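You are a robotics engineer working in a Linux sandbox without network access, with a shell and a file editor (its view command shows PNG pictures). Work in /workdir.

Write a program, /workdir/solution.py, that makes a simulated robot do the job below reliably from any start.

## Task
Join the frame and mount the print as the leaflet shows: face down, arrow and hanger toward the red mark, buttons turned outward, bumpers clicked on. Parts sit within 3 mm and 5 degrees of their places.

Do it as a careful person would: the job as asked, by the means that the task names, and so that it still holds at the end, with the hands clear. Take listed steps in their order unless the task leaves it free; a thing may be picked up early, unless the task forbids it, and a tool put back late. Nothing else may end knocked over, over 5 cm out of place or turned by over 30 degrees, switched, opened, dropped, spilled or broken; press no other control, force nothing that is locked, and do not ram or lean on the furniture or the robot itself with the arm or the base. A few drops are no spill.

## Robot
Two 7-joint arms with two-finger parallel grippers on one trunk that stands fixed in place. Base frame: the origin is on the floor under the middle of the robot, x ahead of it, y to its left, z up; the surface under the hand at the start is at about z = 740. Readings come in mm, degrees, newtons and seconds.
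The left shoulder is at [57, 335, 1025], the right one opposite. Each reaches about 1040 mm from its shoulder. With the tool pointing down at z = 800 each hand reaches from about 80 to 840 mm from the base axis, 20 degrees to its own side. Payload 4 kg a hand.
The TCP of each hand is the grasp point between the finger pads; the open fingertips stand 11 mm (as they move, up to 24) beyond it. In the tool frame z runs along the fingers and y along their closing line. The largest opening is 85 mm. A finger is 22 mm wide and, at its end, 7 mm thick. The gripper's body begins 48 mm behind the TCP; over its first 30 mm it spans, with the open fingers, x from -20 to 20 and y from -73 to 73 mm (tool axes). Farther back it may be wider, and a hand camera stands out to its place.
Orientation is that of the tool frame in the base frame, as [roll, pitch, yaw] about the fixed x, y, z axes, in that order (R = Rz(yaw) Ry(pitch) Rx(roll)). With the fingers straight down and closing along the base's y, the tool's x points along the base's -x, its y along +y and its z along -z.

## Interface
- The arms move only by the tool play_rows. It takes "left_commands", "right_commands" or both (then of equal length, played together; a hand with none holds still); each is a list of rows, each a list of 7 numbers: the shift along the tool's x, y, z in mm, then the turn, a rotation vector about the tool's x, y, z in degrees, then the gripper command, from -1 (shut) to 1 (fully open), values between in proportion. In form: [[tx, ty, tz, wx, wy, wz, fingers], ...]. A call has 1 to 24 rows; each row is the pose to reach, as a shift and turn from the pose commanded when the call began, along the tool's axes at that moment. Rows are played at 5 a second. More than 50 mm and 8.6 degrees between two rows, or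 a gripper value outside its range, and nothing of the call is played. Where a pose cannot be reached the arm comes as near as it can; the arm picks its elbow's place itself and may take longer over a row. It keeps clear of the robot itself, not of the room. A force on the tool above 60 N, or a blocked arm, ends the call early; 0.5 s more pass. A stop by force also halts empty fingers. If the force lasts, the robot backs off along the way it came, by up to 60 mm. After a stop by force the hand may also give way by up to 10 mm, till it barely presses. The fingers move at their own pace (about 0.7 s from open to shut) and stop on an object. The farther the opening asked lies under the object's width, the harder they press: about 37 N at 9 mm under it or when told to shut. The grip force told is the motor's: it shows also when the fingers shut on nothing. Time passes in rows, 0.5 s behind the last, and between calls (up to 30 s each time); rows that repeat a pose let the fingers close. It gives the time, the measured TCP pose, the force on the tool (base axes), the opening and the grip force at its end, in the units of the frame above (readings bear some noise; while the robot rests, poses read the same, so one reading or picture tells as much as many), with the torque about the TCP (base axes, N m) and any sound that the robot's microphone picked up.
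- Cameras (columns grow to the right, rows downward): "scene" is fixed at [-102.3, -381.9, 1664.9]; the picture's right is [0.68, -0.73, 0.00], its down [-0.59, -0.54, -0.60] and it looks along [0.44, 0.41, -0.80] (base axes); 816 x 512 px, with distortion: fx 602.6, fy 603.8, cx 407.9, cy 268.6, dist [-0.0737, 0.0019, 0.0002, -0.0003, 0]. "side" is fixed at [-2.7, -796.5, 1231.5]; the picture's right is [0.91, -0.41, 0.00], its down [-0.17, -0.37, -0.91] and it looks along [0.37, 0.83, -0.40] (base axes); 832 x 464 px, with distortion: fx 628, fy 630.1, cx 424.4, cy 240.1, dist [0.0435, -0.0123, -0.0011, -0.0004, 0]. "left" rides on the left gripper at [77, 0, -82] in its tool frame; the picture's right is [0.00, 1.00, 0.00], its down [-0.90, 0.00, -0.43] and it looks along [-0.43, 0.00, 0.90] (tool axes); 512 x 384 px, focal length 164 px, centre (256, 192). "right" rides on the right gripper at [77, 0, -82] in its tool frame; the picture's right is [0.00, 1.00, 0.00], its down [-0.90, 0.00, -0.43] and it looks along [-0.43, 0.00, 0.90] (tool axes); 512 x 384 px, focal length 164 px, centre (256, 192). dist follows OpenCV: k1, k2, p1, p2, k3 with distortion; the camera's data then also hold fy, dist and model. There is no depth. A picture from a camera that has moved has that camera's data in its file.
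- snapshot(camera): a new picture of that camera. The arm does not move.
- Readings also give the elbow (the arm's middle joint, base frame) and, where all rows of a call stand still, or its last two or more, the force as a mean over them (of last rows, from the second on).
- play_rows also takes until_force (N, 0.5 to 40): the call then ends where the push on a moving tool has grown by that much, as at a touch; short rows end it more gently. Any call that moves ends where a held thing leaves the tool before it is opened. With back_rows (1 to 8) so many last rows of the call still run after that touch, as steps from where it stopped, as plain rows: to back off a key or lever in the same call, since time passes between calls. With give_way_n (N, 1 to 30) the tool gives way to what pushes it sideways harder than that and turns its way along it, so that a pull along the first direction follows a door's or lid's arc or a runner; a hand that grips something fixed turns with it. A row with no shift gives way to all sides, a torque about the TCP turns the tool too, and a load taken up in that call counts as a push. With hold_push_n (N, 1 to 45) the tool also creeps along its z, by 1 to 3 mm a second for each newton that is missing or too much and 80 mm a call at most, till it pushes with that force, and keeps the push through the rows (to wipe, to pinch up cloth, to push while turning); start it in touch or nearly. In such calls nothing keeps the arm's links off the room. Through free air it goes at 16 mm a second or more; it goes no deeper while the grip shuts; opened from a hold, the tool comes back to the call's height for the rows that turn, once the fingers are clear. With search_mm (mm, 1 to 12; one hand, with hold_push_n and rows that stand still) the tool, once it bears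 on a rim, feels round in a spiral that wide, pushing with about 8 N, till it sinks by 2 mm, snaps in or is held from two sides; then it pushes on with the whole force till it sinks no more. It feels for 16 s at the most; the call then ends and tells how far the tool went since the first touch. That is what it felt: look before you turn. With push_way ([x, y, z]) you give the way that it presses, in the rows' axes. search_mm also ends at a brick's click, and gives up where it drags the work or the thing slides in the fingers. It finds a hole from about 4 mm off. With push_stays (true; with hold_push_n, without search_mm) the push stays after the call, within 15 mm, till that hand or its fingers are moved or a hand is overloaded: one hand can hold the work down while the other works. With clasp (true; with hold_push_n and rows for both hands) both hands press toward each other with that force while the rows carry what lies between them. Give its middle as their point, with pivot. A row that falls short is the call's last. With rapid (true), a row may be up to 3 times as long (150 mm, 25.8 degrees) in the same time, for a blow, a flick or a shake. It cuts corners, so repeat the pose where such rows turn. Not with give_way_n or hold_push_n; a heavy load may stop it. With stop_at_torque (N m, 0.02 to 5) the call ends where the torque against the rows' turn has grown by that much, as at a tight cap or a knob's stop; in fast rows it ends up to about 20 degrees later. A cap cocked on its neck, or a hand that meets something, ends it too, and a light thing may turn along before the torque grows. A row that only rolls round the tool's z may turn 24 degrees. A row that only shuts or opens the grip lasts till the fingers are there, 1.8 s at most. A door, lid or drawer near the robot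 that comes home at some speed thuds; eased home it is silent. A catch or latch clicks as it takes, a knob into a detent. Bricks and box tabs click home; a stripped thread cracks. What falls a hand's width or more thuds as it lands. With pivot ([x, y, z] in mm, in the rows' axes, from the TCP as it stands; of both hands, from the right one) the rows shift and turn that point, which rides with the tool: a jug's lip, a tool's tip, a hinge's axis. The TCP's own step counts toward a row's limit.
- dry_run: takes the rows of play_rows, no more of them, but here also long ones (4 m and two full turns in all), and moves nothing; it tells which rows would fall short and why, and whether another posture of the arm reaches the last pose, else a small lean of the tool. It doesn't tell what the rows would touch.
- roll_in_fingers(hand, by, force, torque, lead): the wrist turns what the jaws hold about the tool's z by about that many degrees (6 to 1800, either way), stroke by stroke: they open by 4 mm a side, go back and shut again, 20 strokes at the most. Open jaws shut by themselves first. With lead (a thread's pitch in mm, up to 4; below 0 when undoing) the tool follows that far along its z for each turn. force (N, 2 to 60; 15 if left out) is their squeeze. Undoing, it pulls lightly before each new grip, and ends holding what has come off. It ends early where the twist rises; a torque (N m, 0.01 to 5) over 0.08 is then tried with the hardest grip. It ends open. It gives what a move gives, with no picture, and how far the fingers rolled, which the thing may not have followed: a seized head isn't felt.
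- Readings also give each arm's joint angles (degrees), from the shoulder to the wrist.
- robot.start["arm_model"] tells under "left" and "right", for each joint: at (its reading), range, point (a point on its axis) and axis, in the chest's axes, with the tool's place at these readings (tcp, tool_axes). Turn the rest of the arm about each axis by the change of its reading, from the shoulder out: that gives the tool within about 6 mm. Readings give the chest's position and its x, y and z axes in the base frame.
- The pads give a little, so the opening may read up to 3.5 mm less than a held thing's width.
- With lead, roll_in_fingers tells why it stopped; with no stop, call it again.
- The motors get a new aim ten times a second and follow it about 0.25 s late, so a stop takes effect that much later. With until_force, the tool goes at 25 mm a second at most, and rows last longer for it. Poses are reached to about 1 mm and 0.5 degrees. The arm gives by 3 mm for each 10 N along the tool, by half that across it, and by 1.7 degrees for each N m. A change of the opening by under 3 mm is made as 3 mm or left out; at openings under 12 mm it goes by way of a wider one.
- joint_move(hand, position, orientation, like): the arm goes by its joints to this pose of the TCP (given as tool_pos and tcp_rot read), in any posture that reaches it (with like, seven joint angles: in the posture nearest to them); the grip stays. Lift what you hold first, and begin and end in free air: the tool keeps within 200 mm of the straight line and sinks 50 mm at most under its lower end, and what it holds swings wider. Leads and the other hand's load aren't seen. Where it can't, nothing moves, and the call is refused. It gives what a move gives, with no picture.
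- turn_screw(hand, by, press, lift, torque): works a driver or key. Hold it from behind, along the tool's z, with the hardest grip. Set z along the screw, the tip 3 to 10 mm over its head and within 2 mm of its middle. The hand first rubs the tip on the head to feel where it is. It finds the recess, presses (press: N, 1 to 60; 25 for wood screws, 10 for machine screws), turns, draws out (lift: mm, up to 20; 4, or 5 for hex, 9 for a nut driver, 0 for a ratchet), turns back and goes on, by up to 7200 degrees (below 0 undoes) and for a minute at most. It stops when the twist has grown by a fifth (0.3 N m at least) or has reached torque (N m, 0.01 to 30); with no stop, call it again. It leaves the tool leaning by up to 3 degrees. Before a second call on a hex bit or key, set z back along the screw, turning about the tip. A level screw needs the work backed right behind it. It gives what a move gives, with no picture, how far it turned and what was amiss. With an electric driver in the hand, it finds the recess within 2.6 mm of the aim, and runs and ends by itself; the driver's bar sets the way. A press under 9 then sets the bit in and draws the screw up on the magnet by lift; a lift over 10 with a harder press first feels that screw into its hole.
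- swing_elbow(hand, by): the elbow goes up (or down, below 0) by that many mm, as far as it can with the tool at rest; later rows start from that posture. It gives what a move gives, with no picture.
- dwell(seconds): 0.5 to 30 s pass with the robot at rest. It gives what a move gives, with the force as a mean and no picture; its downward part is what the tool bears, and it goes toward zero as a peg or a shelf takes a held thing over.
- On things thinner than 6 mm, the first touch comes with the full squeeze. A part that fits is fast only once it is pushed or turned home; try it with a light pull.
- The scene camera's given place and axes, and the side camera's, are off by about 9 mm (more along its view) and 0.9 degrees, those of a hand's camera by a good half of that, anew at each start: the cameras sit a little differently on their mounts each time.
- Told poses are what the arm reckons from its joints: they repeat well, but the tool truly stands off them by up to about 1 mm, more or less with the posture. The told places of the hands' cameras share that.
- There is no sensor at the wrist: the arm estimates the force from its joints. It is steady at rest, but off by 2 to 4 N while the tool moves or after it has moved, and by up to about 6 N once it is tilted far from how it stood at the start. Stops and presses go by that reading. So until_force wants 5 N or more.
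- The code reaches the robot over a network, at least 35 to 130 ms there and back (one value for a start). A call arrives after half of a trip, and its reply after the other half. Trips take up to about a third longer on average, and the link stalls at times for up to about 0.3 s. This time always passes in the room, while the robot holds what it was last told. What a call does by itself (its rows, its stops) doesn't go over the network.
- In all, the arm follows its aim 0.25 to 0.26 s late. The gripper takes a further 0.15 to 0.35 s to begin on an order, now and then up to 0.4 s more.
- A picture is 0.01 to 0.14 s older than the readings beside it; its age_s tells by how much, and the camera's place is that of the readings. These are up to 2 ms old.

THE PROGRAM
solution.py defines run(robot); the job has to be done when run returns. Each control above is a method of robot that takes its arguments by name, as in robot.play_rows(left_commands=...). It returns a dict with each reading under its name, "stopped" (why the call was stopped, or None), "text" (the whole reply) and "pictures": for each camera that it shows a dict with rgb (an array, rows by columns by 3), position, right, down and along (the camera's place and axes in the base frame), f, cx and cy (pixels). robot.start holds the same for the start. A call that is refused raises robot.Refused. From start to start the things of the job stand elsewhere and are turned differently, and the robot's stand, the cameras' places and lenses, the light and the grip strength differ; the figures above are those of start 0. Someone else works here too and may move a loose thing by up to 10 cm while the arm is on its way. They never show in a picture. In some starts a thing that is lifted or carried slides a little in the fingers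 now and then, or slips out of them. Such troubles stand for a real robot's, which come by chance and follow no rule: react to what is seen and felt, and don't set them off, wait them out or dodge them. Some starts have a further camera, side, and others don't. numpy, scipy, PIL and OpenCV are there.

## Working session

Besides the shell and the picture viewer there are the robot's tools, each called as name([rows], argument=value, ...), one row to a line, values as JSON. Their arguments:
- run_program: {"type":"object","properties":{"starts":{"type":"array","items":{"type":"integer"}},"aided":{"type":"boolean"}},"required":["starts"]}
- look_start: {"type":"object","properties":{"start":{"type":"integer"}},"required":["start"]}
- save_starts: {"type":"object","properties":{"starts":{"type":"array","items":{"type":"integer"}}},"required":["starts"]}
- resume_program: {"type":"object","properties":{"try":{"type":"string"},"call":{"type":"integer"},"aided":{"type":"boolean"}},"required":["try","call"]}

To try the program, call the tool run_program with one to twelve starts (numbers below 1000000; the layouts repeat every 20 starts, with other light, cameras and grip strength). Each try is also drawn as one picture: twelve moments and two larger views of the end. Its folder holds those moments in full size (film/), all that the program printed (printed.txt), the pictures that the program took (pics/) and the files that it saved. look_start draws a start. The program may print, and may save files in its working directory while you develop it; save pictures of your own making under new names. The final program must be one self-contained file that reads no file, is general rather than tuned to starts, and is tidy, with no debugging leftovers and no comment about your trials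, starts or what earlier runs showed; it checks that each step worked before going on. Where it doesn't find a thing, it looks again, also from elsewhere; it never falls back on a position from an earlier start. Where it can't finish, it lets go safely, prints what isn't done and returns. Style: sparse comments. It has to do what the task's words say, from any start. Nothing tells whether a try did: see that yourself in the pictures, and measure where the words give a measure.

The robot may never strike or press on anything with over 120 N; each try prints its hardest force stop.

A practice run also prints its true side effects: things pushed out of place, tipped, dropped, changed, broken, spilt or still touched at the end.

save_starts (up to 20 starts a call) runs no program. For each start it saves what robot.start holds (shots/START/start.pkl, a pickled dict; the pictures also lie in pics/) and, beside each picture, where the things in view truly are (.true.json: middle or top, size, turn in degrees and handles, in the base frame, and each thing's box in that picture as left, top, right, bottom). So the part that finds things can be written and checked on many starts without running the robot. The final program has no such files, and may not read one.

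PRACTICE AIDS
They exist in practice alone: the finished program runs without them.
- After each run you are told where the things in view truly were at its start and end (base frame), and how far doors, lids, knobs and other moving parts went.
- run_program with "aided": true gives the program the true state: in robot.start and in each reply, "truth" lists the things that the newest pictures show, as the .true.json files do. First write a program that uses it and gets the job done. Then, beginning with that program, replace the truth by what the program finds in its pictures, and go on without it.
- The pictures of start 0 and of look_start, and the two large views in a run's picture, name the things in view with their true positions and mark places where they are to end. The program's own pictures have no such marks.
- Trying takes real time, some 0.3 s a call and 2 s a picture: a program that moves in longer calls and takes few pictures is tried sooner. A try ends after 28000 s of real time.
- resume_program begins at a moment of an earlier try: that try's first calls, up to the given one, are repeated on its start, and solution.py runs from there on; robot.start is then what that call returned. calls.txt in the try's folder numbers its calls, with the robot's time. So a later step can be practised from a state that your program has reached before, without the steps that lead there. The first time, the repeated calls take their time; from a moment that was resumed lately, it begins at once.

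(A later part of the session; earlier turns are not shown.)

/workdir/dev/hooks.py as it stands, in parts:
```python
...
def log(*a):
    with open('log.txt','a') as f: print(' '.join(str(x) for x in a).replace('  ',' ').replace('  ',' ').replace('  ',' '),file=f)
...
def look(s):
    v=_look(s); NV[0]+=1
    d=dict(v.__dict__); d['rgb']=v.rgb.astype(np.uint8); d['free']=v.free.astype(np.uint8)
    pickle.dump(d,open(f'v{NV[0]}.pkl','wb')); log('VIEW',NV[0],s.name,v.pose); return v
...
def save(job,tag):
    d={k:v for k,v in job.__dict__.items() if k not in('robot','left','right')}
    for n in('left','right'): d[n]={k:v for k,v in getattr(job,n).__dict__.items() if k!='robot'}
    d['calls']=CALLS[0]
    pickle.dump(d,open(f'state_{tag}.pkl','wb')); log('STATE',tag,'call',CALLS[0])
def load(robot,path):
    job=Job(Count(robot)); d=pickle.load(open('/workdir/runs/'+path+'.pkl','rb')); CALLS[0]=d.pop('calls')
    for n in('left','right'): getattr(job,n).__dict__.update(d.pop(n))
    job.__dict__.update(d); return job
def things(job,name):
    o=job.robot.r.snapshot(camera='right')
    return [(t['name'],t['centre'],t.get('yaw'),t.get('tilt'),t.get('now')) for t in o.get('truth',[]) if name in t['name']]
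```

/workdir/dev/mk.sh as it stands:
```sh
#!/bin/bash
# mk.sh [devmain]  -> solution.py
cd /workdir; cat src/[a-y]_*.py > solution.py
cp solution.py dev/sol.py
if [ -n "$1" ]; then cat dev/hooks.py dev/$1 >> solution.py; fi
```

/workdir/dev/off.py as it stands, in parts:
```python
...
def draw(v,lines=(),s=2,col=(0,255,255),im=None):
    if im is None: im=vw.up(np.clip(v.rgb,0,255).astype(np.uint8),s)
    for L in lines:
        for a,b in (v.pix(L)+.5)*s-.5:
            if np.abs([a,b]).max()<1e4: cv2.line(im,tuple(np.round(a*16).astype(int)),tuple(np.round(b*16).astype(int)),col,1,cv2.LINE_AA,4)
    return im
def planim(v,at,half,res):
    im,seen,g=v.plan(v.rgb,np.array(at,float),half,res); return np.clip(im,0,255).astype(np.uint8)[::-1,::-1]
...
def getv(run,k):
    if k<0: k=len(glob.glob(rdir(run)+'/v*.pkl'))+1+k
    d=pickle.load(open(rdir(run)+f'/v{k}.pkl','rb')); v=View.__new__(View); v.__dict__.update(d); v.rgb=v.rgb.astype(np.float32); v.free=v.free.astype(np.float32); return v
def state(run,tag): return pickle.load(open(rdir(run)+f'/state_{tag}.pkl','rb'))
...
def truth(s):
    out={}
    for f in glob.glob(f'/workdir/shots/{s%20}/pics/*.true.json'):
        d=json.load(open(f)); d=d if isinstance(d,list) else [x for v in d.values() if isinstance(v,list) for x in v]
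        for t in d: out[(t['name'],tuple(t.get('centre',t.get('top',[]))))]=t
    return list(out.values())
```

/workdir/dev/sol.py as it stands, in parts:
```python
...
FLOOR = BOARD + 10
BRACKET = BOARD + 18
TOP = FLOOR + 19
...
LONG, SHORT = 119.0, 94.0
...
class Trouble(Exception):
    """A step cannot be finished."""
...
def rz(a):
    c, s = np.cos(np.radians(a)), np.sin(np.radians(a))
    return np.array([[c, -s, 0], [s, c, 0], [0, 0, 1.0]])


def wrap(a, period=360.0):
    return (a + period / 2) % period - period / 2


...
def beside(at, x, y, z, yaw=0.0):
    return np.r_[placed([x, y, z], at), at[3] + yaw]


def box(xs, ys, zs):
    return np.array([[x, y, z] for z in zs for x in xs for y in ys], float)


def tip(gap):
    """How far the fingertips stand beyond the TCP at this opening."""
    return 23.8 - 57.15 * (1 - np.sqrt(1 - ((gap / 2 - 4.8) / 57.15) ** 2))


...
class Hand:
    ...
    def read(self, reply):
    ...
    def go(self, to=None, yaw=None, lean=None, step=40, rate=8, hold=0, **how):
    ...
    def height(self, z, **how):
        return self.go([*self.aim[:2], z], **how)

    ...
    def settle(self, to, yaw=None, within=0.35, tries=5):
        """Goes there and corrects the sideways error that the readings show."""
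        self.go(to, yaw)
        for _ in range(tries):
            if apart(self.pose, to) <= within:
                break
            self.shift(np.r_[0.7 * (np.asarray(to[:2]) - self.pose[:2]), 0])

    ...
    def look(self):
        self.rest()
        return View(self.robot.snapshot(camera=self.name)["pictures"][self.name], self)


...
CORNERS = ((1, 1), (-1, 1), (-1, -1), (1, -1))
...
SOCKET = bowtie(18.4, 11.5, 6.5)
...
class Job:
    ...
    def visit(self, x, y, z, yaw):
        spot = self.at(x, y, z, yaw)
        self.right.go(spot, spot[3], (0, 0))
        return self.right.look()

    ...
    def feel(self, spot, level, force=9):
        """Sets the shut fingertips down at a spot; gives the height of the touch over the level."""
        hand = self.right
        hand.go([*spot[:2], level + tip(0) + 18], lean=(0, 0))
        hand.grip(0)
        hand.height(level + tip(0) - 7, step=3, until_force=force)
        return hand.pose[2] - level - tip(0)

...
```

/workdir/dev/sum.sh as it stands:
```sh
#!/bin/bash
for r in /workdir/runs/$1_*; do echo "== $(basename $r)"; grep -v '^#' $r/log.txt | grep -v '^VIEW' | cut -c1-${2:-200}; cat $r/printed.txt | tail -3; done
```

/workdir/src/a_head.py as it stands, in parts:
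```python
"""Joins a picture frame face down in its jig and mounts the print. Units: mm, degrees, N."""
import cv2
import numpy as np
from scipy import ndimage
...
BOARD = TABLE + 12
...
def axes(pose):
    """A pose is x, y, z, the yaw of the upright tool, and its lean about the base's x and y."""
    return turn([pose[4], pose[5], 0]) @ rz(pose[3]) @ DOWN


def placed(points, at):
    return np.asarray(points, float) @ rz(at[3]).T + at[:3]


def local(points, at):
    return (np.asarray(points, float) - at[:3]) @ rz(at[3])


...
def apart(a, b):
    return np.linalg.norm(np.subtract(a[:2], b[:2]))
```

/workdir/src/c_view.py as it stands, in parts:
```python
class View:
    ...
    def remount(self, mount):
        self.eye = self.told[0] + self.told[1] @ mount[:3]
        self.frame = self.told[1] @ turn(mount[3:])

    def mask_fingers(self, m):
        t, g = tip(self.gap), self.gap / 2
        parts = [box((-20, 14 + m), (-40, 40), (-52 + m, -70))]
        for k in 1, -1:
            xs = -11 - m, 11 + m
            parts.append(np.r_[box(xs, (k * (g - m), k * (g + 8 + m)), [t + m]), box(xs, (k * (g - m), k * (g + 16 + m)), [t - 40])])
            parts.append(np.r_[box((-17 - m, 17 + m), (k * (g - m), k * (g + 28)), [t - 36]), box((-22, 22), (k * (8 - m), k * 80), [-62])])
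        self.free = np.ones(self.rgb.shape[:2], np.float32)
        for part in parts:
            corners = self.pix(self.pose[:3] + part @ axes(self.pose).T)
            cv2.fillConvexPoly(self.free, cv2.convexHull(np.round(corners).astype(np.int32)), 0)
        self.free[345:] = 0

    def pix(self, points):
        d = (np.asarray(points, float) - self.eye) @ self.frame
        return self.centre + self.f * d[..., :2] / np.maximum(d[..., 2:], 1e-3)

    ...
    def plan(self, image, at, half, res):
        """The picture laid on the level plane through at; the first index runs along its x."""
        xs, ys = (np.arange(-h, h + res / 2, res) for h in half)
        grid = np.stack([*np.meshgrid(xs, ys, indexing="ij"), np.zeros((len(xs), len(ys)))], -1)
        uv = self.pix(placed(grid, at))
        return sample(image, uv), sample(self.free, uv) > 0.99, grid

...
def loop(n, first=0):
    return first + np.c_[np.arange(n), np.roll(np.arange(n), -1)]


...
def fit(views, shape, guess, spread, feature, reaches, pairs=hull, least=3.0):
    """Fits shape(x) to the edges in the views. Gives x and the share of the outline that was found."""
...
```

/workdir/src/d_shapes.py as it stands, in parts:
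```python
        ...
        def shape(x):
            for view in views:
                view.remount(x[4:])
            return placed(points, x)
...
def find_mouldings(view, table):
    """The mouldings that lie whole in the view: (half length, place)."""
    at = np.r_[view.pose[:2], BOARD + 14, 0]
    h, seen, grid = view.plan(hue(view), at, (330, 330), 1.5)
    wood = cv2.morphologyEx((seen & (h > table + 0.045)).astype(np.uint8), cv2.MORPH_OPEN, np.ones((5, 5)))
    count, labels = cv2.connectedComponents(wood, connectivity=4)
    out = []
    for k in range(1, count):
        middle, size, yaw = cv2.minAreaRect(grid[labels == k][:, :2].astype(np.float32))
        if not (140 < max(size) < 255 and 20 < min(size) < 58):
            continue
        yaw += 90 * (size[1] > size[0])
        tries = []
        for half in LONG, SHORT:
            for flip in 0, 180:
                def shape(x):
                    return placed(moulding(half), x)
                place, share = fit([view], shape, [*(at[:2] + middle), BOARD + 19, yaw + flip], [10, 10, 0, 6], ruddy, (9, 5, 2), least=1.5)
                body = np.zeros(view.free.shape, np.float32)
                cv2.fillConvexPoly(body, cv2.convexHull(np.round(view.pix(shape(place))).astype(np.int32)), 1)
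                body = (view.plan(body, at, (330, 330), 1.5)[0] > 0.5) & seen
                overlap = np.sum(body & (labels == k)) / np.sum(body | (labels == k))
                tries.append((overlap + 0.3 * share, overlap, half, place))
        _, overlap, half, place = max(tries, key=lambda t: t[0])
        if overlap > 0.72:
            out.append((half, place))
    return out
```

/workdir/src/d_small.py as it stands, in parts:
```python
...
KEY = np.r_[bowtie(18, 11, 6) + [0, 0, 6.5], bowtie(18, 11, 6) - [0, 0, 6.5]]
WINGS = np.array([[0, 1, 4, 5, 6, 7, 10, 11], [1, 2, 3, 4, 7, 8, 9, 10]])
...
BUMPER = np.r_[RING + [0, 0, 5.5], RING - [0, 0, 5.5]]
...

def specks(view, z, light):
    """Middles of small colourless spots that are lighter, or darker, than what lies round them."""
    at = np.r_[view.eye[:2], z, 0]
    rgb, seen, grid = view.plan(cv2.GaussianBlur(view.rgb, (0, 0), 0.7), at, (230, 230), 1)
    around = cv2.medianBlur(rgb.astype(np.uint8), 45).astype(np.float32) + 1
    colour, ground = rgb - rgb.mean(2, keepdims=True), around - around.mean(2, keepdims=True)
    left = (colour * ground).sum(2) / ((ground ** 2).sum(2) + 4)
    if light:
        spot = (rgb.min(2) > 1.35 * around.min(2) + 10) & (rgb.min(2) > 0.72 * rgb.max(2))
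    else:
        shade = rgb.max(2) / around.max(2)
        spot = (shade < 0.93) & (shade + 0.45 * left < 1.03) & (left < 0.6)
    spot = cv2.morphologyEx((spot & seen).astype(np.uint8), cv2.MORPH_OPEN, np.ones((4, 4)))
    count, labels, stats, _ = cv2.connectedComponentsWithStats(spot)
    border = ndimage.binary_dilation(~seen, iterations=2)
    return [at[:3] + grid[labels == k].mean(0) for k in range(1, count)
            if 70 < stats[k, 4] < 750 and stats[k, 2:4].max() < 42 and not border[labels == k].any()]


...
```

```bash
cd /workdir && python3 - <<'EOF'
s=open('src/d_small.py').read()
a=s.index("def specks(")
s=s[:a]+'''def colourless(rgb, around, light):
    """Tells what is grey, and lighter or darker than the ground around."""
    if light:
        return (rgb.min(-1) > 1.3 * around.min(-1) + 10) & (rgb.min(-1) > 0.72 * rgb.max(-1))
    colour, ground = rgb - rgb.mean(-1, keepdims=True), around - around.mean(-1, keepdims=True)
    left = (colour * ground).sum(-1) / ((ground ** 2).sum(-1) + 4)
    shade = rgb.max(-1) / (around.max(-1) + 1)
    return (shade < 0.93) & (shade + 0.45 * left < 1.03) & (left < 0.6)


def specks(view, z, light):
    at = np.r_[view.eye[:2], z, 0]
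    rgb, seen, grid = view.plan(view.soft, at, (230, 230), 1)
    spot = colourless(rgb, cv2.medianBlur(rgb.astype(np.uint8), 45).astype(np.float32), light) & seen
    count, labels, stats, _ = cv2.connectedComponentsWithStats(cv2.morphologyEx(spot.astype(np.uint8), cv2.MORPH_OPEN, np.ones((4, 4))))
    border = ndimage.binary_dilation(~seen, iterations=2)
    return [at[:3] + grid[labels == k].mean(0) for k in range(1, count)
            if 70 < stats[k, 4] < 750 and stats[k, 2:4].max() < 42 and not border[labels == k].any()]


def stands_out(view, bodies, light):
    """How well the bodies are filled with grey and ringed by an even ground, 0 to 1."""
    body = view.cover(bodies)
    depth = ndimage.distance_transform_edt(body) - ndimage.distance_transform_edt(~body)
    inside, ring = view.soft[depth > 1.5], view.soft[(depth < -2.5) & (depth > -5) & (view.free > 0)]
    if min(len(inside), len(ring)) < 8:
        return 0.0
    ground = np.median(ring, 0)
    tint = np.abs(ring / (ring.sum(1, keepdims=True) + 1) - ground / ground.sum()).sum(1)
    return colourless(inside, ground, light).mean() * np.mean((tint < 0.1) & ~colourless(ring, ground, light))


def fit_key(view, guess, yaws):
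    tries = []
    for yaw in yaws:
        place, share = fit([view], lambda x: placed(KEY, x), np.r_[guess[:3], yaw], [3, 3, 0, 15], dark, (4, 2.5, 2), wings, 2.0)
        tries.append((place, share))
    place, share = max(tries, key=lambda t: t[1])
    return place, share * stands_out(view, placed(KEY, place)[WINGS], False)


def fit_bumper(view, guess):
    place, _ = fit([view], lambda x: placed(BUMPER, x), np.r_[guess[:3], 0], [3, 3, 0, 0], pale, (4, 2.5, 2))
    return place, stands_out(view, [placed(BUMPER, place)], True)
'''
open('src/d_small.py','w').write(s)
s=open('src/c_view.py').read()
s=s.replace('''        self.free = np.ones(self.rgb.shape[:2], np.float32)
        for part in parts:
            corners = self.pix(self.pose[:3] + part @ axes(self.pose).T)
            cv2.fillConvexPoly(self.free, cv2.convexHull(np.round(corners).astype(np.int32)), 0)
        self.free[345:] = 0
''','''        self.free = np.float32(~self.cover([self.pose[:3] + part @ axes(self.pose).T for part in parts]))
        self.free[345:] = 0

    @cached_property
    def soft(self):
        return cv2.GaussianBlur(self.rgb, (0, 0), 0.7)

    def cover(self, bodies):
        """The pixels that these convex bodies fill."""
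        mask = np.zeros(self.rgb.shape[:2], np.uint8)
        for body in bodies:
            corners = np.round(16 * np.clip(self.pix(body), -2e4, 2e4)).astype(np.int32)
            cv2.fillConvexPoly(mask, cv2.convexHull(corners), 1, shift=4)
        return mask > 0
''')
open('src/c_view.py','w').write(s)
s=open('src/a_head.py').read()
s=s.replace('import cv2\n','from functools import cached_property\n\nimport cv2\n')
open('src/a_head.py','w').write(s)
s=open('src/d_shapes.py').read()
s=s.replace('''                body = np.zeros(view.free.shape, np.float32)
                cv2.fillConvexPoly(body, cv2.convexHull(np.round(view.pix(shape(place))).astype(np.int32)), 1)
                body = (view.plan(body, at''','''                body = (view.plan(np.float32(view.cover([shape(place)])), at''')
open('src/d_shapes.py','w').write(s)
s=open('dev/hooks.py').read()
s=s.replace("d=dict(v.__dict__);","d=dict(v.__dict__); d.pop('soft',0);")
open('dev/hooks.py','w').write(s)
EOF
bash dev/mk.sh; cd dev; cat > t3.py <<'EOF'
from off import *
good=[];bad=[]
for run,ks in ((15,1),(-7,-6,-5,-4)),((15,3),(-7,-6,-5,-4)),((15,4),(-7,-6,-5,-4)),((13,2),(2,3,4)),((13,0),(3,4,5)):
    st=state(run,'survey'); jig=st['jig']; T=truth(run[1])
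    for k in ks:
        v=getv(run,k); v.remount(st['right']['mount']); o=[]
        for light,name in (0,'key'),(1,'bumper'):
            for p in specks(v,BOARD+6.5-light,light):
                x,sh=fit_bumper(v,p) if light else fit_key(v,p,range(0,180,30))
                t=min([t for t in T if name in t['name']],key=lambda t:apart(t['centre'],x))
                d=apart(t['centre'],x)
                if d<10: o.append(f"{name[0]}{sh:.2f}"+(f"(d{d:.0f})" if d>2 else ''))
                elif sh>.25: o.append(f"[{name[0]} {local(x[:3],jig)[:2].round()} {sh:.2f}]")
        print(run,k,' '.join(o))
EOF
python3 t3.py
```

```text
(15, 1) -7 [k [-237. -117.] 0.31] k0.94 k0.95 k0.99 k0.93 [k [ -71. -108.] 0.34] b0.97 [b [ -63. -127.] 0.41] b0.75(d4)
(15, 1) -6 k0.94 k0.81 k0.49(d3) [k [-106.   97.] 0.31] [k [-49.  82.] 0.46] [k [-44. -99.] 0.30] b0.70 [b [-60. 129.] 0.51]
(15, 1) -5 k0.82 k0.93 k0.41 k0.72 [k [-100.  -84.] 0.25] [k [-76. 109.] 0.58] [k [-52.  83.] 0.33] [b [-249.  -11.] 0.45] [b [-249.   66.] 0.45] b0.81(d3)
(15, 1) -4 k0.92 k0.98 k0.25(d6) [k [ -75. -126.] 0.26] [k [-52. -91.] 0.34] [b [-236.  -59.] 0.56] b0.84 b0.51
(15, 3) -7 k0.99 k0.88 k0.72 [k [ -72. -109.] 0.63] [k [-48. -81.] 0.35] [k [  62. -131.] 0.28] b0.78(d4) b0.77 [b [ -62. -128.] 0.36]
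(15, 3) -6 k1.00 k1.00 k0.97 k0.98 [k [-73. 109.] 0.45] [k [-44. -99.] 0.29] b0.71 [b [-60. 130.] 0.49]
(15, 3) -5 k0.80 k0.93 k1.00 k0.99 [k [-75. 109.] 0.61] b0.69 [b [ -96. -108.] 0.43]
(15, 3) -4 k0.95 [k [ -74. -125.] 0.31] [k [-51. -91.] 0.38] b0.84 b0.50
(15, 4) -7 k1.00 k0.99 k0.98 k0.80 [k [ -71. -109.] 0.46] [k [-49. -81.] 0.35] b0.82(d3) [b [ -63. -128.] 0.36]
(15, 4) -6 k1.00 k1.00 k0.89 k0.94 [k [-74. 108.] 0.43] [k [-67. 275.] 0.37] [k [-45.  87.] 0.31] [k [ -44. -100.] 0.34] b0.63 b0.73(d5) [b [-69. 235.] 0.34]
(15, 4) -5 k1.00 k0.98 k0.91 k1.00 [k [-75. 110.] 0.63] [k [-51.  84.] 0.33] b0.62 [b [ -97. -107.] 0.25]
(15, 4) -4 k0.91 k0.33(d6) [k [-102.  -82.] 0.25] [k [ -75. -127.] 0.26] [k [-51. -92.] 0.33] b0.70
(13, 2) 2 k0.99 k0.99 k0.45
(13, 2) 3 k0.58 k1.00 k0.89 k1.00 [k [-86. 115.] 0.35] [k [ 94. 110.] 0.46] [b [-102. -104.] 0.47] [b [ 34. 248.] 0.34]
(13, 2) 4 k0.98 k1.00 k0.91 [k [ -91. -109.] 0.31] [k [  95. -110.] 0.27] [b [ 170. -201.] 0.54]
(13, 0) 3 k0.44(d8) k0.29(d7) k1.00 [k [ 93. 111.] 0.33] b0.56 [b [-103. -104.] 0.26] [b [107.  91.] 0.27] [b [167. 143.] 0.57]
(13, 0) 4 k1.00 [k [  25. -225.] 0.27] b0.66 [b [ 168. -202.] 0.48]
(13, 0) 5 k0.99 k0.31(d7) b0.47(d9) b0.49
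```

```bash
cd /workdir && cat > src/d_space.py <<'EOF'


def lattice(xs, ys, zs):
    return box(*(np.linspace(a, b, int((b - a) / 5) + 2) for a, b in (xs, ys, zs)))


def gripper(gap):
    """Points that fill the hand and its camera, in the tool's axes."""
    t, g = tip(gap), gap / 2
    half = np.concatenate([lattice((-11, 11), (g, g + 8), (t - 14, t)), lattice((-11, 11), (g, g + 14), (t - 36, t - 14)),
                           lattice((-18, 18), (g, g + 28), (-48, t - 36)), lattice((-20, 20), (0, 64 + gap / 9), (-78, -48)),
                           lattice((30, 100), (0, 24), (-125, -68))])
    barrel = [[r * np.cos(a), r * np.sin(a), z] for r, z in ((39, -78), (39, -100), (42, -125), (50, -150), (50, -180)) for a in np.arange(0, 6.28, 0.13)]
    return np.concatenate([half, half * [1, -1, 1], barrel])


def clearance(pose, points, blocks):
    """The least distance of the hand from upright blocks: (place of the top's middle, half length, half width)."""
    points = pose[:3] + points @ axes(pose).T
    least = np.inf
    for top, *half in blocks:
        p = local(points, top)
        out = np.c_[np.abs(p[:, :2]) - half, p[:, 2]]
        least = min(least, (np.linalg.norm(np.maximum(out, 0), axis=1) + np.minimum(out.max(1), 0)).min())
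    return least
EOF
bash dev/mk.sh; cd dev; cat > t4.py <<'EOF'
from off import *
for s in range(20):
    T=truth(s); ac=[t for t in T if 'acrylic' in t['name']][0]['centre']; J=np.array([ac[0]+165,ac[1]-295,0,0.])
    at=lambda x,y,z:np.r_[J[0]+x,J[1]+y,z,0]
    B=[(at(0,0,781),94,119),(at(0,0,770),108,133)]+[(at(0,y,763),118,15) for y in(107,-107)]+[(at(x,0,763),15,143) for x in (81,-81)]
    for x in -165,-79,6,88: B+=[(at(x,295,882),2 if x<80 else 6,90),(at(x,215,772),10,16)]
    sm=[t for t in T if 'key' in t['name'] or 'bumper' in t['name']]
    o=[]
    for t in sm:
        if 'key' not in t['name']: continue
        oth=[(np.r_[u['centre'][:2],765,u['yaw']],9,7) for u in sm if apart(u['centre'],t['centre'])>3]
        c=[]
        for k in range(4):
            w=(11,18)[k%2]; y=t['yaw']+90*k
            c.append(clearance(np.r_[t['centre'][:2],758.5+tip(w),y,0,0],gripper(w+12),B+oth))
        if max(c)<8: o.append((local(t['centre'],J)[:2],t['yaw'],np.round(c)))
    if o: print(s,o)
EOF
python3 t4.py
```

```text
0 [(array([-134.,   49.]), -40.0, array([3., 1., 3., 1.])), (array([ 12., 159.]), -117.0, array([0., 1., 5., 1.]))]
1 [(array([-130.,   69.]), 178.0, array([ 4., -1.,  4., -1.])), (array([-113., -155.]), 15.0, array([ 0., -2.,  0., -2.]))]
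2 [(array([-137.,  -34.]), -66.0, array([-1.,  2., -1.,  2.])), (array([-133.,   58.]), 30.0, array([ 4., -0.,  4., -0.])), (array([-131.,  -83.]), -19.0, array([ 5., -4.,  5., -4.]))]
3 [(array([-137.,  158.]), -43.0, array([-1., -1.,  6., -2.])), (array([-128.,  -57.]), -70.0, array([-2.,  2., -2.,  2.])), (array([-134.,  -95.]), -152.0, array([-3., -4., -3., -4.]))]
4 [(array([-131.,   64.]), 17.0, array([ 6., -2.,  6., -2.])), (array([-134.,   13.]), -140.0, array([3., 1., 3., 1.]))]
5 [(array([-43., 157.]), 65.0, array([ 4., -1., -2., -1.])), (array([ 93., 160.]), 83.0, array([ 6., -6., -6., -6.])), (array([-126., -156.]), 177.0, array([6., 7., 6., 7.]))]
7 [(array([-139., -100.]), 79.0, array([-0.,  4., -0.,  4.]))]
8 [(array([-92., 158.]), -27.0, array([-4., -4., -4., -4.])), (array([-132.,  -94.]), -3.0, array([ 3., -4.,  3., -4.]))]
9 [(array([-131.,   61.]), 103.0, array([2., 7., 2., 7.])), (array([-135.,  -78.]), -7.0, array([8., 0., 8., 0.])), (array([-132.,   -3.]), -70.0, array([2., 5., 2., 5.]))]
10 [(array([ -47., -155.]), 4.0, array([2., 2., 2., 2.]))]
11 [(array([   9., -155.]), 38.0, array([-0., -1., -0., -1.]))]
12 [(array([-161.,  159.]), 139.0, array([ 7., -1.,  7.,  7.])), (array([-137.,   31.]), 63.0, array([ 3., -2.,  3., -2.]))]
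13 [(array([-135., -123.]), 155.0, array([-1., -2., -1., -2.])), (array([-36., 159.]), -141.0, array([-1., -2., -1., -2.]))]
14 [(array([-131.,  125.]), -20.0, array([ 7., -4.,  7., -4.])), (array([-136.,  -97.]), 14.0, array([ 3., -4.,  3., -4.]))]
15 [(array([-86., 159.]), 0.0, array([-4.,  5., -4.,  0.])), (array([-138.,   86.]), -25.0, array([2., 3., 2., 3.])), (array([133., -87.]), 10.0, array([ 6., -4.,  6., -4.]))]
17 [(array([-165.,  130.]), -90.0, array([-2.,  8.,  0.,  8.])), (array([-137.,  118.]), 102.0, array([-2.,  3., -2.,  3.]))]
18 [(array([-134.,   62.]), 41.0, array([3., 1., 3., 1.]))]
19 [(array([-135.,  121.]), 86.0, array([-2.,  7., -2.,  7.])), (array([-160.,  129.]), -93.0, array([-2.,  7., -1.,  7.])), (array([-134.,   47.]), 108.0, array([3., 7., 3., 7.])), (array([-139.,  -89.]), -81.0, array([0., 7., 0., 7.]))]
```

```bash
cd /workdir/dev; cat > t5.py <<'EOF'
from off import *
run=(15,4); st=state(run,'survey'); jig=st['jig']
vs=[getv(run,k) for k in list(range(2,7))+list(range(-8,0))]
for v in vs: v.remount(st['right']['mount'])
ims=[]
for c in (-113,107),(-113,-107),(-81,138),(81,-138),(-165,215),(-79,215):
    g=beside(jig,*c,0); g[2]=760
    def vis(v):
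        u=v.pix(g[:3]); return 30<u[0]<480 and 30<u[1]<340 and v.free[int(u[1]),int(u[0])]>0
    near=sorted([v for v in vs if vis(v)],key=lambda v:np.linalg.norm(v.eye-g[:3]))[:4]
    for v in near:
        u=v.pix(g[:3]).round().astype(int)
        L=[placed(box((-108,108),(-133,133),(z-770,)),jig)[[[0,1],[1,3],[3,2],[2,0]]] for z in (752,762)]
        im=draw(v,L,4); ims.append(im[(u[1]-30)*4:(u[1]+30)*4,(u[0]-30)*4:(u[0]+30)*4])
    for k in range(4-len(near)): ims.append(np.zeros((240,240,3),np.uint8))
vw.save('a',vw.grid(ims,4)[:, :])
vw.save('b',vw.grid([planim(v,np.r_[jig[:2],758,0],(200,260),0.7) for v in (vs[-6],vs[-1])],2))
EOF
python3 t5.py
```

```text
(no output)
```

View /workdir/view/a.png

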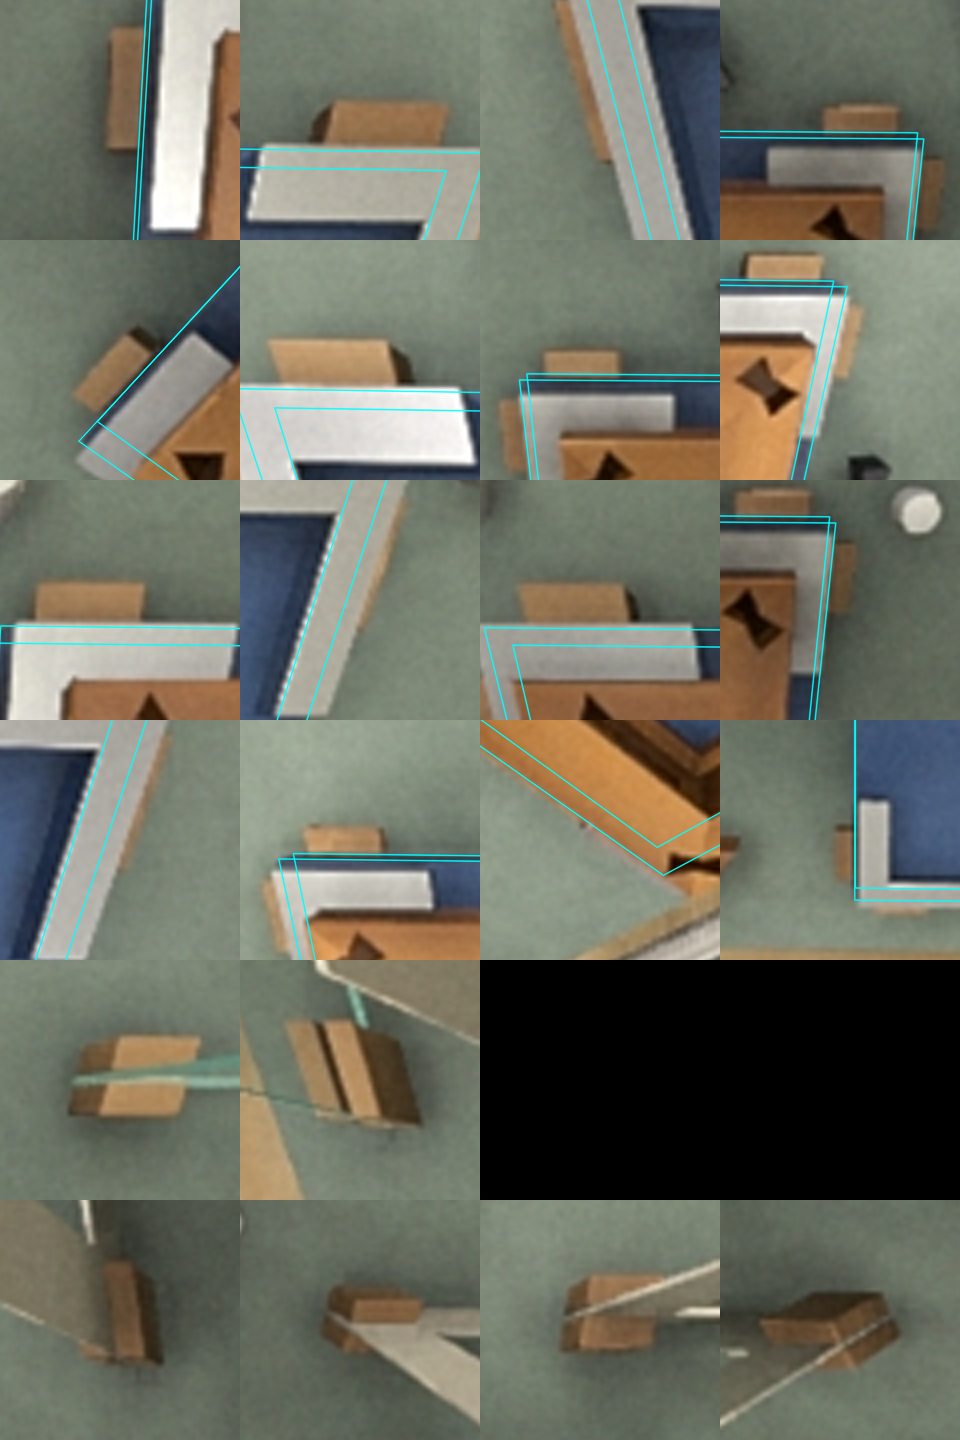

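```bash
cd /workdir/dev; cat > t5.py <<'EOF'
from off import *
for run in (15,4),(15,3):
  st=state(run,'survey'); jig=st['jig']
  vs=[getv(run,k) for k in list(range(2,7))+list(range(-8,0))]
  for v in vs: v.remount(st['right']['mount'])
  def near(g):
    def vis(v):
        u=v.pix(g[:3]); return 30<u[0]<480 and 30<u[1]<340 and v.free[int(u[1]),int(u[0])]>0
    return sorted([v for v in vs if vis(v)],key=lambda v:np.linalg.norm(v.eye-g[:3]))[:6]
  for c,h in ((-112,107),(4,12)),((-112,-107),(4,12)),((-81,137),(12,4)),((-165,215),(9,10)),((-79,215),(9,10)),((6,215),(9,10)):
    g=beside(jig,*c,-10)
    sh=lambda x:placed(box(x[0:2],x[2:4],(-18,x[4]-18)),jig)
    x,s=fit(near(g),sh,[c[0]-h[0],c[0]+h[0],c[1]-h[1],c[1]+h[1],7 if c[1]<200 else 18],[3]*5,ruddy,(4,3,2,2),least=1.5)
    print(c,x,round(s,2))
EOF
python3 t5.py
```

```text
(-112, 107) [-116.65 -108.05   93.19  119.83    6.97] 0.41
(-112, -107) [-116.95 -108.25 -119.64  -94.05    6.65] 0.41
(-81, 137) [-94.17 -71.81 133.44 141.7    7.14] 0.49
(-165, 215) [-174.57 -155.79  205.17  227.08   18.16] 0.87
(-79, 215) [-89.02 -71.27 205.35 226.58  18.92] 0.76
(6, 215) [ -3.99  13.76 205.78 226.56  18.73] 0.79
(-112, 107) [-116.46 -109.59   95.49  118.01    7.22] 0.45
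(-112, -107) [-116.61 -110.56 -117.51 -101.5     7.77] 0.65
(-81, 137) [-90.4  -66.73 135.78 141.47   7.48] 0.45
(-165, 215) [-174.43 -155.85  205.28  227.08   18.15] 0.81
(-79, 215) [-88.6  -71.15 205.44 226.07  19.54] 0.74
(6, 215) [ -3.95  13.78 205.95 226.2   19.41] 0.77
```

```bash
cd /workdir && python3 - <<'EOF'
s=open('src/d_space.py').read()
s=s.replace("lattice((-11, 11), (g, g + 8), (t - 14, t)), lattice((-11, 11), (g, g + 14), (t - 36, t - 14))","lattice((-11, 11), (g, g + 7.5), (t - 12, t)), lattice((-11, 11), (g, g + 13), (t - 36, t - 12))")
open('src/d_space.py','w').write(s)
s=open('dev/t4.py').read()
s=s.replace("+[(at(0,y,763),118,15) for y in(107,-107)]+[(at(x,0,763),15,143) for x in (81,-81)]","").replace("(at(0,0,770),108,133)","(at(0,0,762),108,133)]+[(at(82*i,125*j,770),24,6) for i,j in CORNERS]+[(at(100*i,107*j,770),6,24) for i,j in CORNERS").replace("(at(x,215,772),10,16)","(at(x,216,771),9,11)").replace("758.5","759.5").replace("w+12","w+8").replace("max(c)<8","max(c)<4")
open('dev/t4.py','w').write(s)
EOF
bash dev/mk.sh; cd dev; python3 t4.py
```

```text
2 [(array([-137.,  -34.]), -66.0, array([1., 3., 1., 3.]))]
3 [(array([-128.,  -57.]), -70.0, array([0., 3., 0., 3.]))]
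11 [(array([   9., -155.]), 38.0, array([2., 1., 2., 1.]))]
13 [(array([-36., 159.]), -141.0, array([-2., -2., -2., -2.]))]
```

```bash
cd /workdir && cat > src/f_keys.py <<'EOF'

    def blocks(self):
        """What the hand has to keep clear of."""
        out = [(self.at(0, 0, TOP), SHORT, LONG), (self.at(0, 0, FLOOR), 108, 133)]
        for i, j in CORNERS:
            out += [(self.at(82 * i, 125 * j, BRACKET), 24, 6), (self.at(100 * i, 107 * j, BRACKET), 6, 24)]
        for x in -165, -79, 6, 88:
            out += [(self.at(x, 295, BOARD + 130), 4, 90), (self.at(x, 216, BRACKET + 1), 9, 11)]
        return out

    def loose_keys(self, view):
        found = [fit_key(view, p, range(0, 180, 30)) for p in specks(view, BOARD + 6.5, False)
                 if (np.abs(local(p, self.jig)[:2]) > (112, 137)).any()]
        return [p for p, score in found if score > 0.62]

    def take_key(self):
        hand = self.right
        for spot in (-70, -90, 905, 0), (-70, 90, 905, 0), (0, 90, 905, -90), (0, -90, 905, -270), (60, 0, 905, -180):
            hand.opening = 85
            found = self.loose_keys(self.visit(*spot))
            if not found:
                continue
            key = min(found, key=lambda p: apart(p, hand.pose))
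            blocks = self.blocks()
            plans = []
            for k in range(-8, 4):
                yaw, width = key[3] + 90 * k, (11, 18)[k % 2]
                if -300 < yaw < 10:
                    room = clearance(np.r_[key[:2], BOARD + 7.5 + tip(width), yaw, 0, 0], gripper(width + 8), blocks)
                    plans.append((min(room, 7) - abs(yaw + 100) / 200 - 0.05 * width, room, yaw, width))
            _, room, yaw, width = max(plans)
            hand.opening = width + 8
            hand.go([*key[:2], 905], yaw)
            hand.height(840)
            key, score = fit_key(hand.look(), key, [key[3]])
            log('key', key, score, 'room', room, yaw, width)
            hand.settle([*key[:2], BOARD + 13 + tip(width) + 12], yaw + wrap(key[3] - yaw, 90), within=0.6)
            hand.height(BOARD + 7.5 + tip(width), step=4, until_force=7)
            gap = hand.grip(0)
            grip = np.r_[local(key[:3], hand.pose), 90 * np.round((key[3] - hand.pose[3]) / 90)]
            log('grip', grip, gap)
            grip[1] = 0
            hand.height(830)
            return grip
        raise Trouble("a key was not found")

    def set_key(self, i, j):
        hand = self.right
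        grip = self.take_key()
        socket = self.at(81.1 * i, 106.1 * j, TOP, -45 * i * j)
        yaw = min((socket[3] - grip[3] + 180 * k for k in range(-5, 5)), key=lambda a: abs(a - hand.aim[3]) + 1000 * (not -305 < a < 10))
        hand.go(self.at(0, 0, 830))
        hand.go(self.at(0, 0, 815), yaw)
        hand.look()
        hand.go([*socket[:2], TOP + 6.5 - grip[2] + 28])
        seen, share = fit([hand.look()], lambda x: placed(SOCKET, x), socket, [2, 2, 0, 0], lambda v: -v.rgb[..., 0], (3, 2, 2), loop(6))
        log('socket', seen - socket, share)
        to = seen[:3] + [0, 0, 6.5] - rz(yaw) @ grip[:3]
        hand.settle(to + [0, 0, 3], yaw)
        log('over', hand.pose[:3] - to)
        hand.height(to[2] - 6, step=2, until_force=6)
        log('touch', hand.pose[:3] - to)
        if hand.pose[2] - to[2] > -2:
            hand.go(hold=2, hold_push_n=12, search_mm=4)
            log('search', hand.pose[:3] - to, hand.text[:400].split('time_s')[0])
        hand.grip(hand.gap + 10)
        hand.height(TOP + tip(0) + 25)
        hand.look()
        log('stands', self.feel(seen, TOP, 6))
        hand.go(hold=8, hold_push_n=40)
        log('pressed', hand.pose[2] - TOP - tip(0), hand.force)
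        hand.height(830)
        log(things(self, 'key'))
EOF
cat > dev/k1.py <<'EOF'
def run(robot):
    job=load(robot,'015_start4/state_mould'); h=job.right
    for c in CORNERS: job.set_key(*c)
    h.opening=85; job.visit(0,0,880,-90)
    save(job,'keys')
EOF
bash dev/mk.sh k1.py
```

```text
(no output)
```

resume_program(try="015_start4", call=127, aided=true)

```text
start 4: the program crashed; ended at 223 s after 26 calls; force stops 0; side effects: jf long2 is still touched; jf key4 is still touched; picture: runs/016_start4/film.png
truly, at the start (base frame, mm): long moulding middle [515.0, -150.0, 761.0], turned -90.0 degrees; long moulding middle [354.0, -198.0, 761.0], turned -88.0 degrees; short moulding middle [435.0, -150.0, 761.0], turned -90.0 degrees; short moulding middle [281.0, -196.0, 761.0], turned 80.0 degrees; butterfly key middle [267.0, 301.0, 758.0], turned 160.0 degrees; butterfly key middle [286.0, 214.0, 758.0], turned 17.0 degrees; butterfly key middle [283.0, 163.0, 758.0], turned -140.0 degrees; butterfly key middle [284.0, 90.0, 758.0], turned 97.0 degrees; acrylic sheet middle [252.0, 445.0, 817.0], turned -90.0 degrees; large window mount middle [338.0, 445.0, 817.0], turned -90.0 degrees; river print middle [423.0, 445.0, 817.0], turned 90.0 degrees; buttoned back middle [507.0, 445.0, 817.0], turned -90.0 degrees; wall bumper middle [306.0, 310.0, 757.0], turned 31.0 degrees; wall bumper middle [252.0, 125.0, 757.0], turned -90.0 degrees; upper left frame button middle [504.0, 483.0, 871.0], turned to -0.0 degrees (shut 90.0, open 0.0); upper right frame button middle [504.0, 403.0, 871.0], turned to -0.0 degrees (shut 90.0, open 0.0)
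truly, at the end (base frame, mm): long moulding middle [320.0, 155.0, 771.0], turned -88.0 degrees; long moulding middle [473.0, 160.0, 772.0], turned 93.0 degrees; short moulding middle [393.0, 260.0, 772.0], turned -178.0 degrees; short moulding middle [400.0, 55.0, 771.0], turned 2.0 degrees; butterfly key middle [243.0, 303.0, 758.0], turned 162.0 degrees; butterfly key middle [265.0, 217.0, 758.0], turned 19.0 degrees; butterfly key middle [263.0, 166.0, 758.0], turned -139.0 degrees; butterfly key middle [495.0, 267.0, 782.0], turned 135.0 degrees; acrylic sheet middle [221.0, 447.0, 817.0], turned -88.0 degrees; large window mount middle [306.0, 449.0, 817.0], turned -88.0 degrees; river print middle [391.0, 452.0, 817.0], turned 92.0 degrees; buttoned back middle [477.0, 455.0, 817.0], turned -88.0 degrees; wall bumper middle [282.0, 314.0, 757.0], turned 33.0 degrees; wall bumper middle [234.0, 127.0, 757.0], turned -88.0 degrees; right frame button middle [477.0, 376.0, 815.0], turned to 0.0 degrees (shut 90.0, open 0.0); joining jig middle [397.0, 158.0, 761.0], turned -88.0 degrees
truly, parts that move: upper left frame button turns from 90 (shut) to 0 (open) degrees: -0 at the start, -0 to -0 on the way, -0 at the end; upper right frame button turns from 90 (shut) to 0 (open) degrees: -0 at the start, -0 to -0 on the way, -0 at the end; right frame button turns from 90 (shut) to 0 (open) degrees: 0 at the start, 0 to 0 on the way, 0 at the end
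Traceback (most recent call last):
  File "solution.py", line 798, in run
    for c in CORNERS: job.set_key(*c)
                      ~~~~~~~~~~~^^^^
  File "solution.py", line 747, in set_key
    hand.go(hold=2, hold_push_n=12, search_mm=4)
    ~~~~~~~^^^^^^^^^^^^^^^^^^^^^^^^^^^^^^^^^^^^^
  File "solution.py", line 137, in go
    return self.play([self.aim + way * min(k / n, 1) for k in range(1, n + hold + 1)], **how)
           ~~~~~~~~~^^^^^^^^^^^^^^^^^^^^^^^^^^^^^^^^^^^^^^^^^^^^^^^^^^^^^^^^^^^^^^^^^^^^^^^^^
  File "solution.py", line 765, in play
    try: r=_play(s,poses,**how)
           ~~~~~^^^^^^^^^^^^^^^
  File "solution.py", line 124, in play
    raise Trouble(f"the {self.name} hand did not get where it was sent: {why}")
<run_path>.Trouble: the right hand did not get where it was sent: stopped in row 3 (right hand): it sank and bears again, or is held from two sides; the commanded pose is now the measured one
```

```bash
cd /workdir && dev/sum.sh 016 330; grep -E "search_mm|hold_push" runs/016*/log.txt | cut -c1-520
```

```text
== 016_start4
key [284.75 90.77 758.5 96.72] 0.7780320366132722 room 6.791771357105674 -83.4356519069152 11
grip [ -0.34 0.29 -24.9 180. ] 11.2
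socket [-0.02 0.31 0. 0. ] 0.9230769230769231
over [-0.03 -0.4 2. ]
touch [0.07 0.3 0. ]
!! r [498.7 257.5 812.4 -45.1 0.42 -0.85] pose [494.2 267.2 805.3 -45.39 0.69 -1.84] Trouble('the right hand did not get where it was sent: stopped in row 3 (right hand): it sank and bears again, or is held from two sides; the commanded pose is now the measured one')
  File "solution.py", line 124, in play
    raise Trouble(f"the {self.name} hand did not get where it was sent: {why}")
<run_path>.Trouble: the right hand did not get where it was sent: stopped in row 3 (right hand): it sank and bears again, or is held from two sides; the commanded pose is now the measured one
```

```bash
cd /workdir && tail -9 runs/016*/log.txt | cut -c1-260; tail -6 runs/016*/calls.txt; ls runs/016*/film; cd dev; python3 -c "
import cv2,glob,vw
fs=sorted(glob.glob('../runs/016_start4/film/*.png'))[-6:]
vw.save('a',vw.grid([cv2.imread(f)[60:440,150:700,::-1] for f in fs],3))"
```

```text
#147 r [498.98 257.35 815.04 -44.85 0.19 -0.07] err [-1.38 -0.95 -0.94 -0.25 0.16 -0.43] gap 10.8 F [-0.3 -0.8 -0.7] T [ 0.14 -0.09 -0.01] 
#148 r [499.16 257.62 814.76 -44.92 0.24 -0.22] err [-0.56 -0.92 -0.76 -0.18 0.26 -0.42] gap 10.8 F [-0.3 -0.5 -1.2] T [ 0.07 -0.07 -0.02] 
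#149 r [499.01 257.7 814.53 -44.97 0.32 -0.36] err [-0.41 -1. -0.03 -0.12 0.18 -0.28] gap 10.8 F [-0.5 -0.5 -1.3] T [ 0.06 -0.1 -0.02] 
#150 r [498.91 257.75 814.52 -45.01 0.37 -0.44] err [-0.31 -0.95 -0.12 -0.09 0.13 -0.2 ] gap 10.8 F [-0.5 -0.5 -1.3] T [ 0.06 -0.1 -0.02] 
#151 r [498.84 257.74 814.48 -45.04 0.41 -0.5 ] err [-0.24 -0.94 -0.08 -0.06 0.09 -0.14] gap 10.8 F [-0.5 -0.5 -1.3] T [ 0.05 -0.1 -0.02] 
over [-0.03 -0.4 2. ]
#152 r [498.77 257.46 806.4 -45.06 0.43 -0.54] err [-0.07 0.04 6. -0.04 -0.01 -0.31] gap 10.8 F [-0.1 -0.5 0.2] T [0.01 0. 0.05] {'until_force': 6} TOUCH 
touch [0.07 0.3 0. ]
!! r [498.7 257.5 812.4 -45.1 0.42 -0.85] pose [494.2 267.2 805.3 -45.39 0.69 -1.84] Trouble('the right hand did not get where it was sent: stopped in row 3 (right hand): it sank and bears again, or is held from two sides; the commanded pose is now the measure
148 211.1 s play_rows
149 212.2 s play_rows
150 213.3 s play_rows
151 214.4 s play_rows
152 216.7 s play_rows
153 222.5 s play_rows
00_0s.png
01_18s.png
02_37s.png
03_49s.png
04_66s.png
05_84s.png
06_101s.png
07_122s.png
08_149s.png
09_168s.png
10_198s.png
11_223s.png
```

View /workdir/view/a.png

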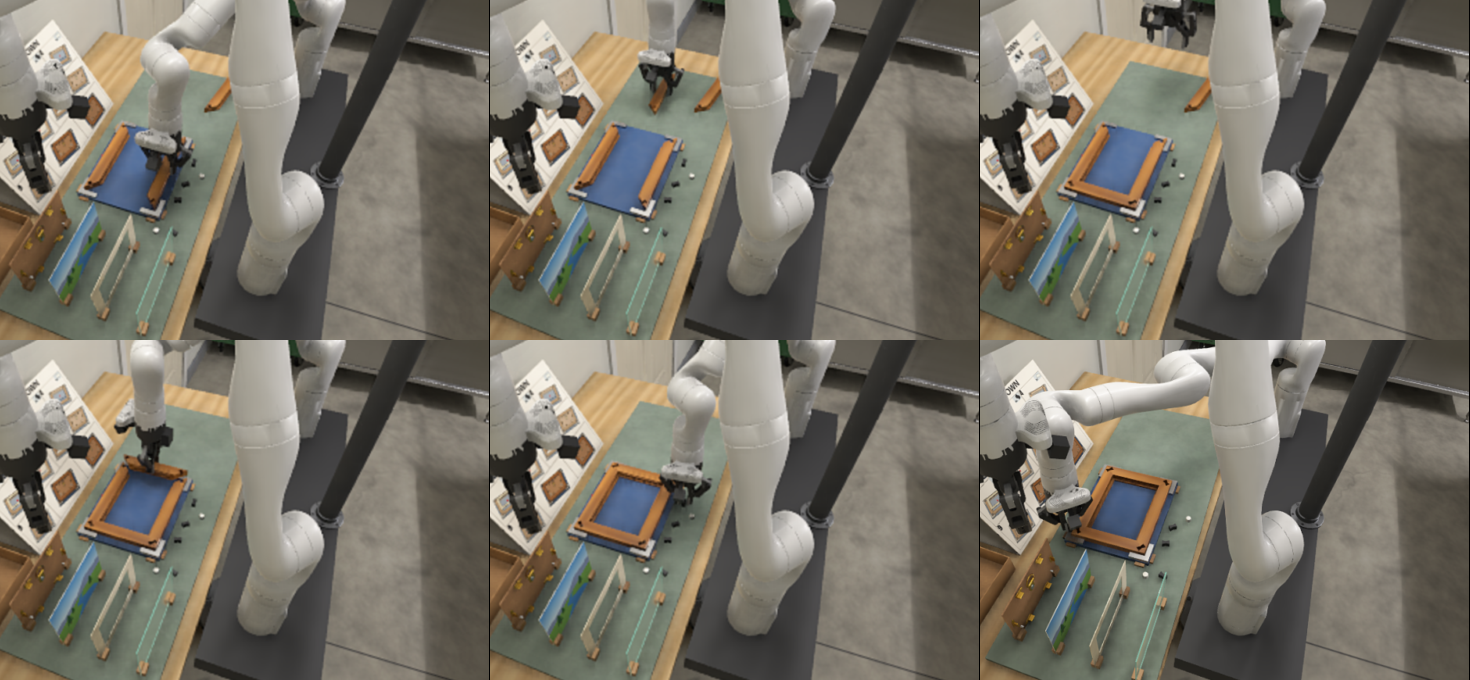

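```bash
cd /workdir && cat > dev/k2.py <<'EOF'
def run(robot):
    def tr(tag):
        o=robot.snapshot(camera='scene'); log(tag,[(t['name'],t['centre'],t.get('yaw')) for t in o['truth'] if 'acrylic' in t['name'] or 'key' in t['name'] or 'jig' in t['name']])
    tr('before'); robot.dwell(seconds=6); tr('after dwell')
    r=robot.play_rows(right_commands=[[0,0,0,0,0,0,-1]]*3,hold_push_n=12,search_mm=4)
    log(r['text']); tr('after search')
EOF
bash dev/mk.sh k2.py
```

```text
(no output)
```

resume_program(try="016_start4", call=152, aided=true)

```text
start 4: the program ran to its end; ended at 230 s after 5 calls; force stops 0; side effects: jf short1 is still touched; jf key4 is still touched; picture: runs/017_start4/film.png
truly, at the start (base frame, mm): long moulding middle [515.0, -150.0, 761.0], turned -90.0 degrees; long moulding middle [354.0, -198.0, 761.0], turned -88.0 degrees; short moulding middle [435.0, -150.0, 761.0], turned -90.0 degrees; short moulding middle [281.0, -196.0, 761.0], turned 80.0 degrees; butterfly key middle [267.0, 301.0, 758.0], turned 160.0 degrees; butterfly key middle [286.0, 214.0, 758.0], turned 17.0 degrees; butterfly key middle [283.0, 163.0, 758.0], turned -140.0 degrees; butterfly key middle [284.0, 90.0, 758.0], turned 97.0 degrees; acrylic sheet middle [252.0, 445.0, 817.0], turned -90.0 degrees; large window mount middle [338.0, 445.0, 817.0], turned -90.0 degrees; river print middle [423.0, 445.0, 817.0], turned 90.0 degrees; buttoned back middle [507.0, 445.0, 817.0], turned -90.0 degrees; wall bumper middle [306.0, 310.0, 757.0], turned 31.0 degrees; wall bumper middle [252.0, 125.0, 757.0], turned -90.0 degrees; upper left frame button middle [504.0, 483.0, 871.0], turned to -0.0 degrees (shut 90.0, open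 0.0); upper right frame button middle [504.0, 403.0, 871.0], turned to -0.0 degrees (shut 90.0, open 0.0)
truly, at the end (base frame, mm): long moulding middle [343.0, 150.0, 771.0], turned -90.0 degrees; long moulding middle [498.0, 150.0, 771.0], turned 90.0 degrees; short moulding middle [421.0, 252.0, 771.0], turned 180.0 degrees; short moulding middle [420.0, 48.0, 771.0], turned 0.0 degrees; butterfly key middle [271.0, 301.0, 758.0], turned 160.0 degrees; butterfly key middle [289.0, 214.0, 758.0], turned 17.0 degrees; butterfly key middle [286.0, 163.0, 758.0], turned -141.0 degrees; butterfly key middle [502.0, 255.0, 781.0], turned 134.0 degrees; acrylic sheet middle [259.0, 445.0, 817.0], turned -90.0 degrees; large window mount middle [344.0, 444.0, 817.0], turned -90.0 degrees; river print middle [429.0, 444.0, 817.0], turned 90.0 degrees; buttoned back middle [512.0, 444.0, 817.0], turned -90.0 degrees; wall bumper middle [310.0, 310.0, 757.0], turned 31.0 degrees; wall bumper middle [255.0, 125.0, 757.0], turned -90.0 degrees; right frame button middle [509.0, 365.0, 815.0], turned to 0.0 degrees (shut 90.0, open 0.0); joining jig middle [421.0, 149.0, 761.0], turned -90.0 degrees
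truly, parts that move: upper left frame button turns from 90 (shut) to 0 (open) degrees: -0 at the start, -0 to -0 on the way, -0 at the end; upper right frame button turns from 90 (shut) to 0 (open) degrees: -0 at the start, -0 to -0 on the way, -0 at the end; right frame button turns from 90 (shut) to 0 (open) degrees: 0 at the start, 0 to 0 on the way, 0 at the end
```

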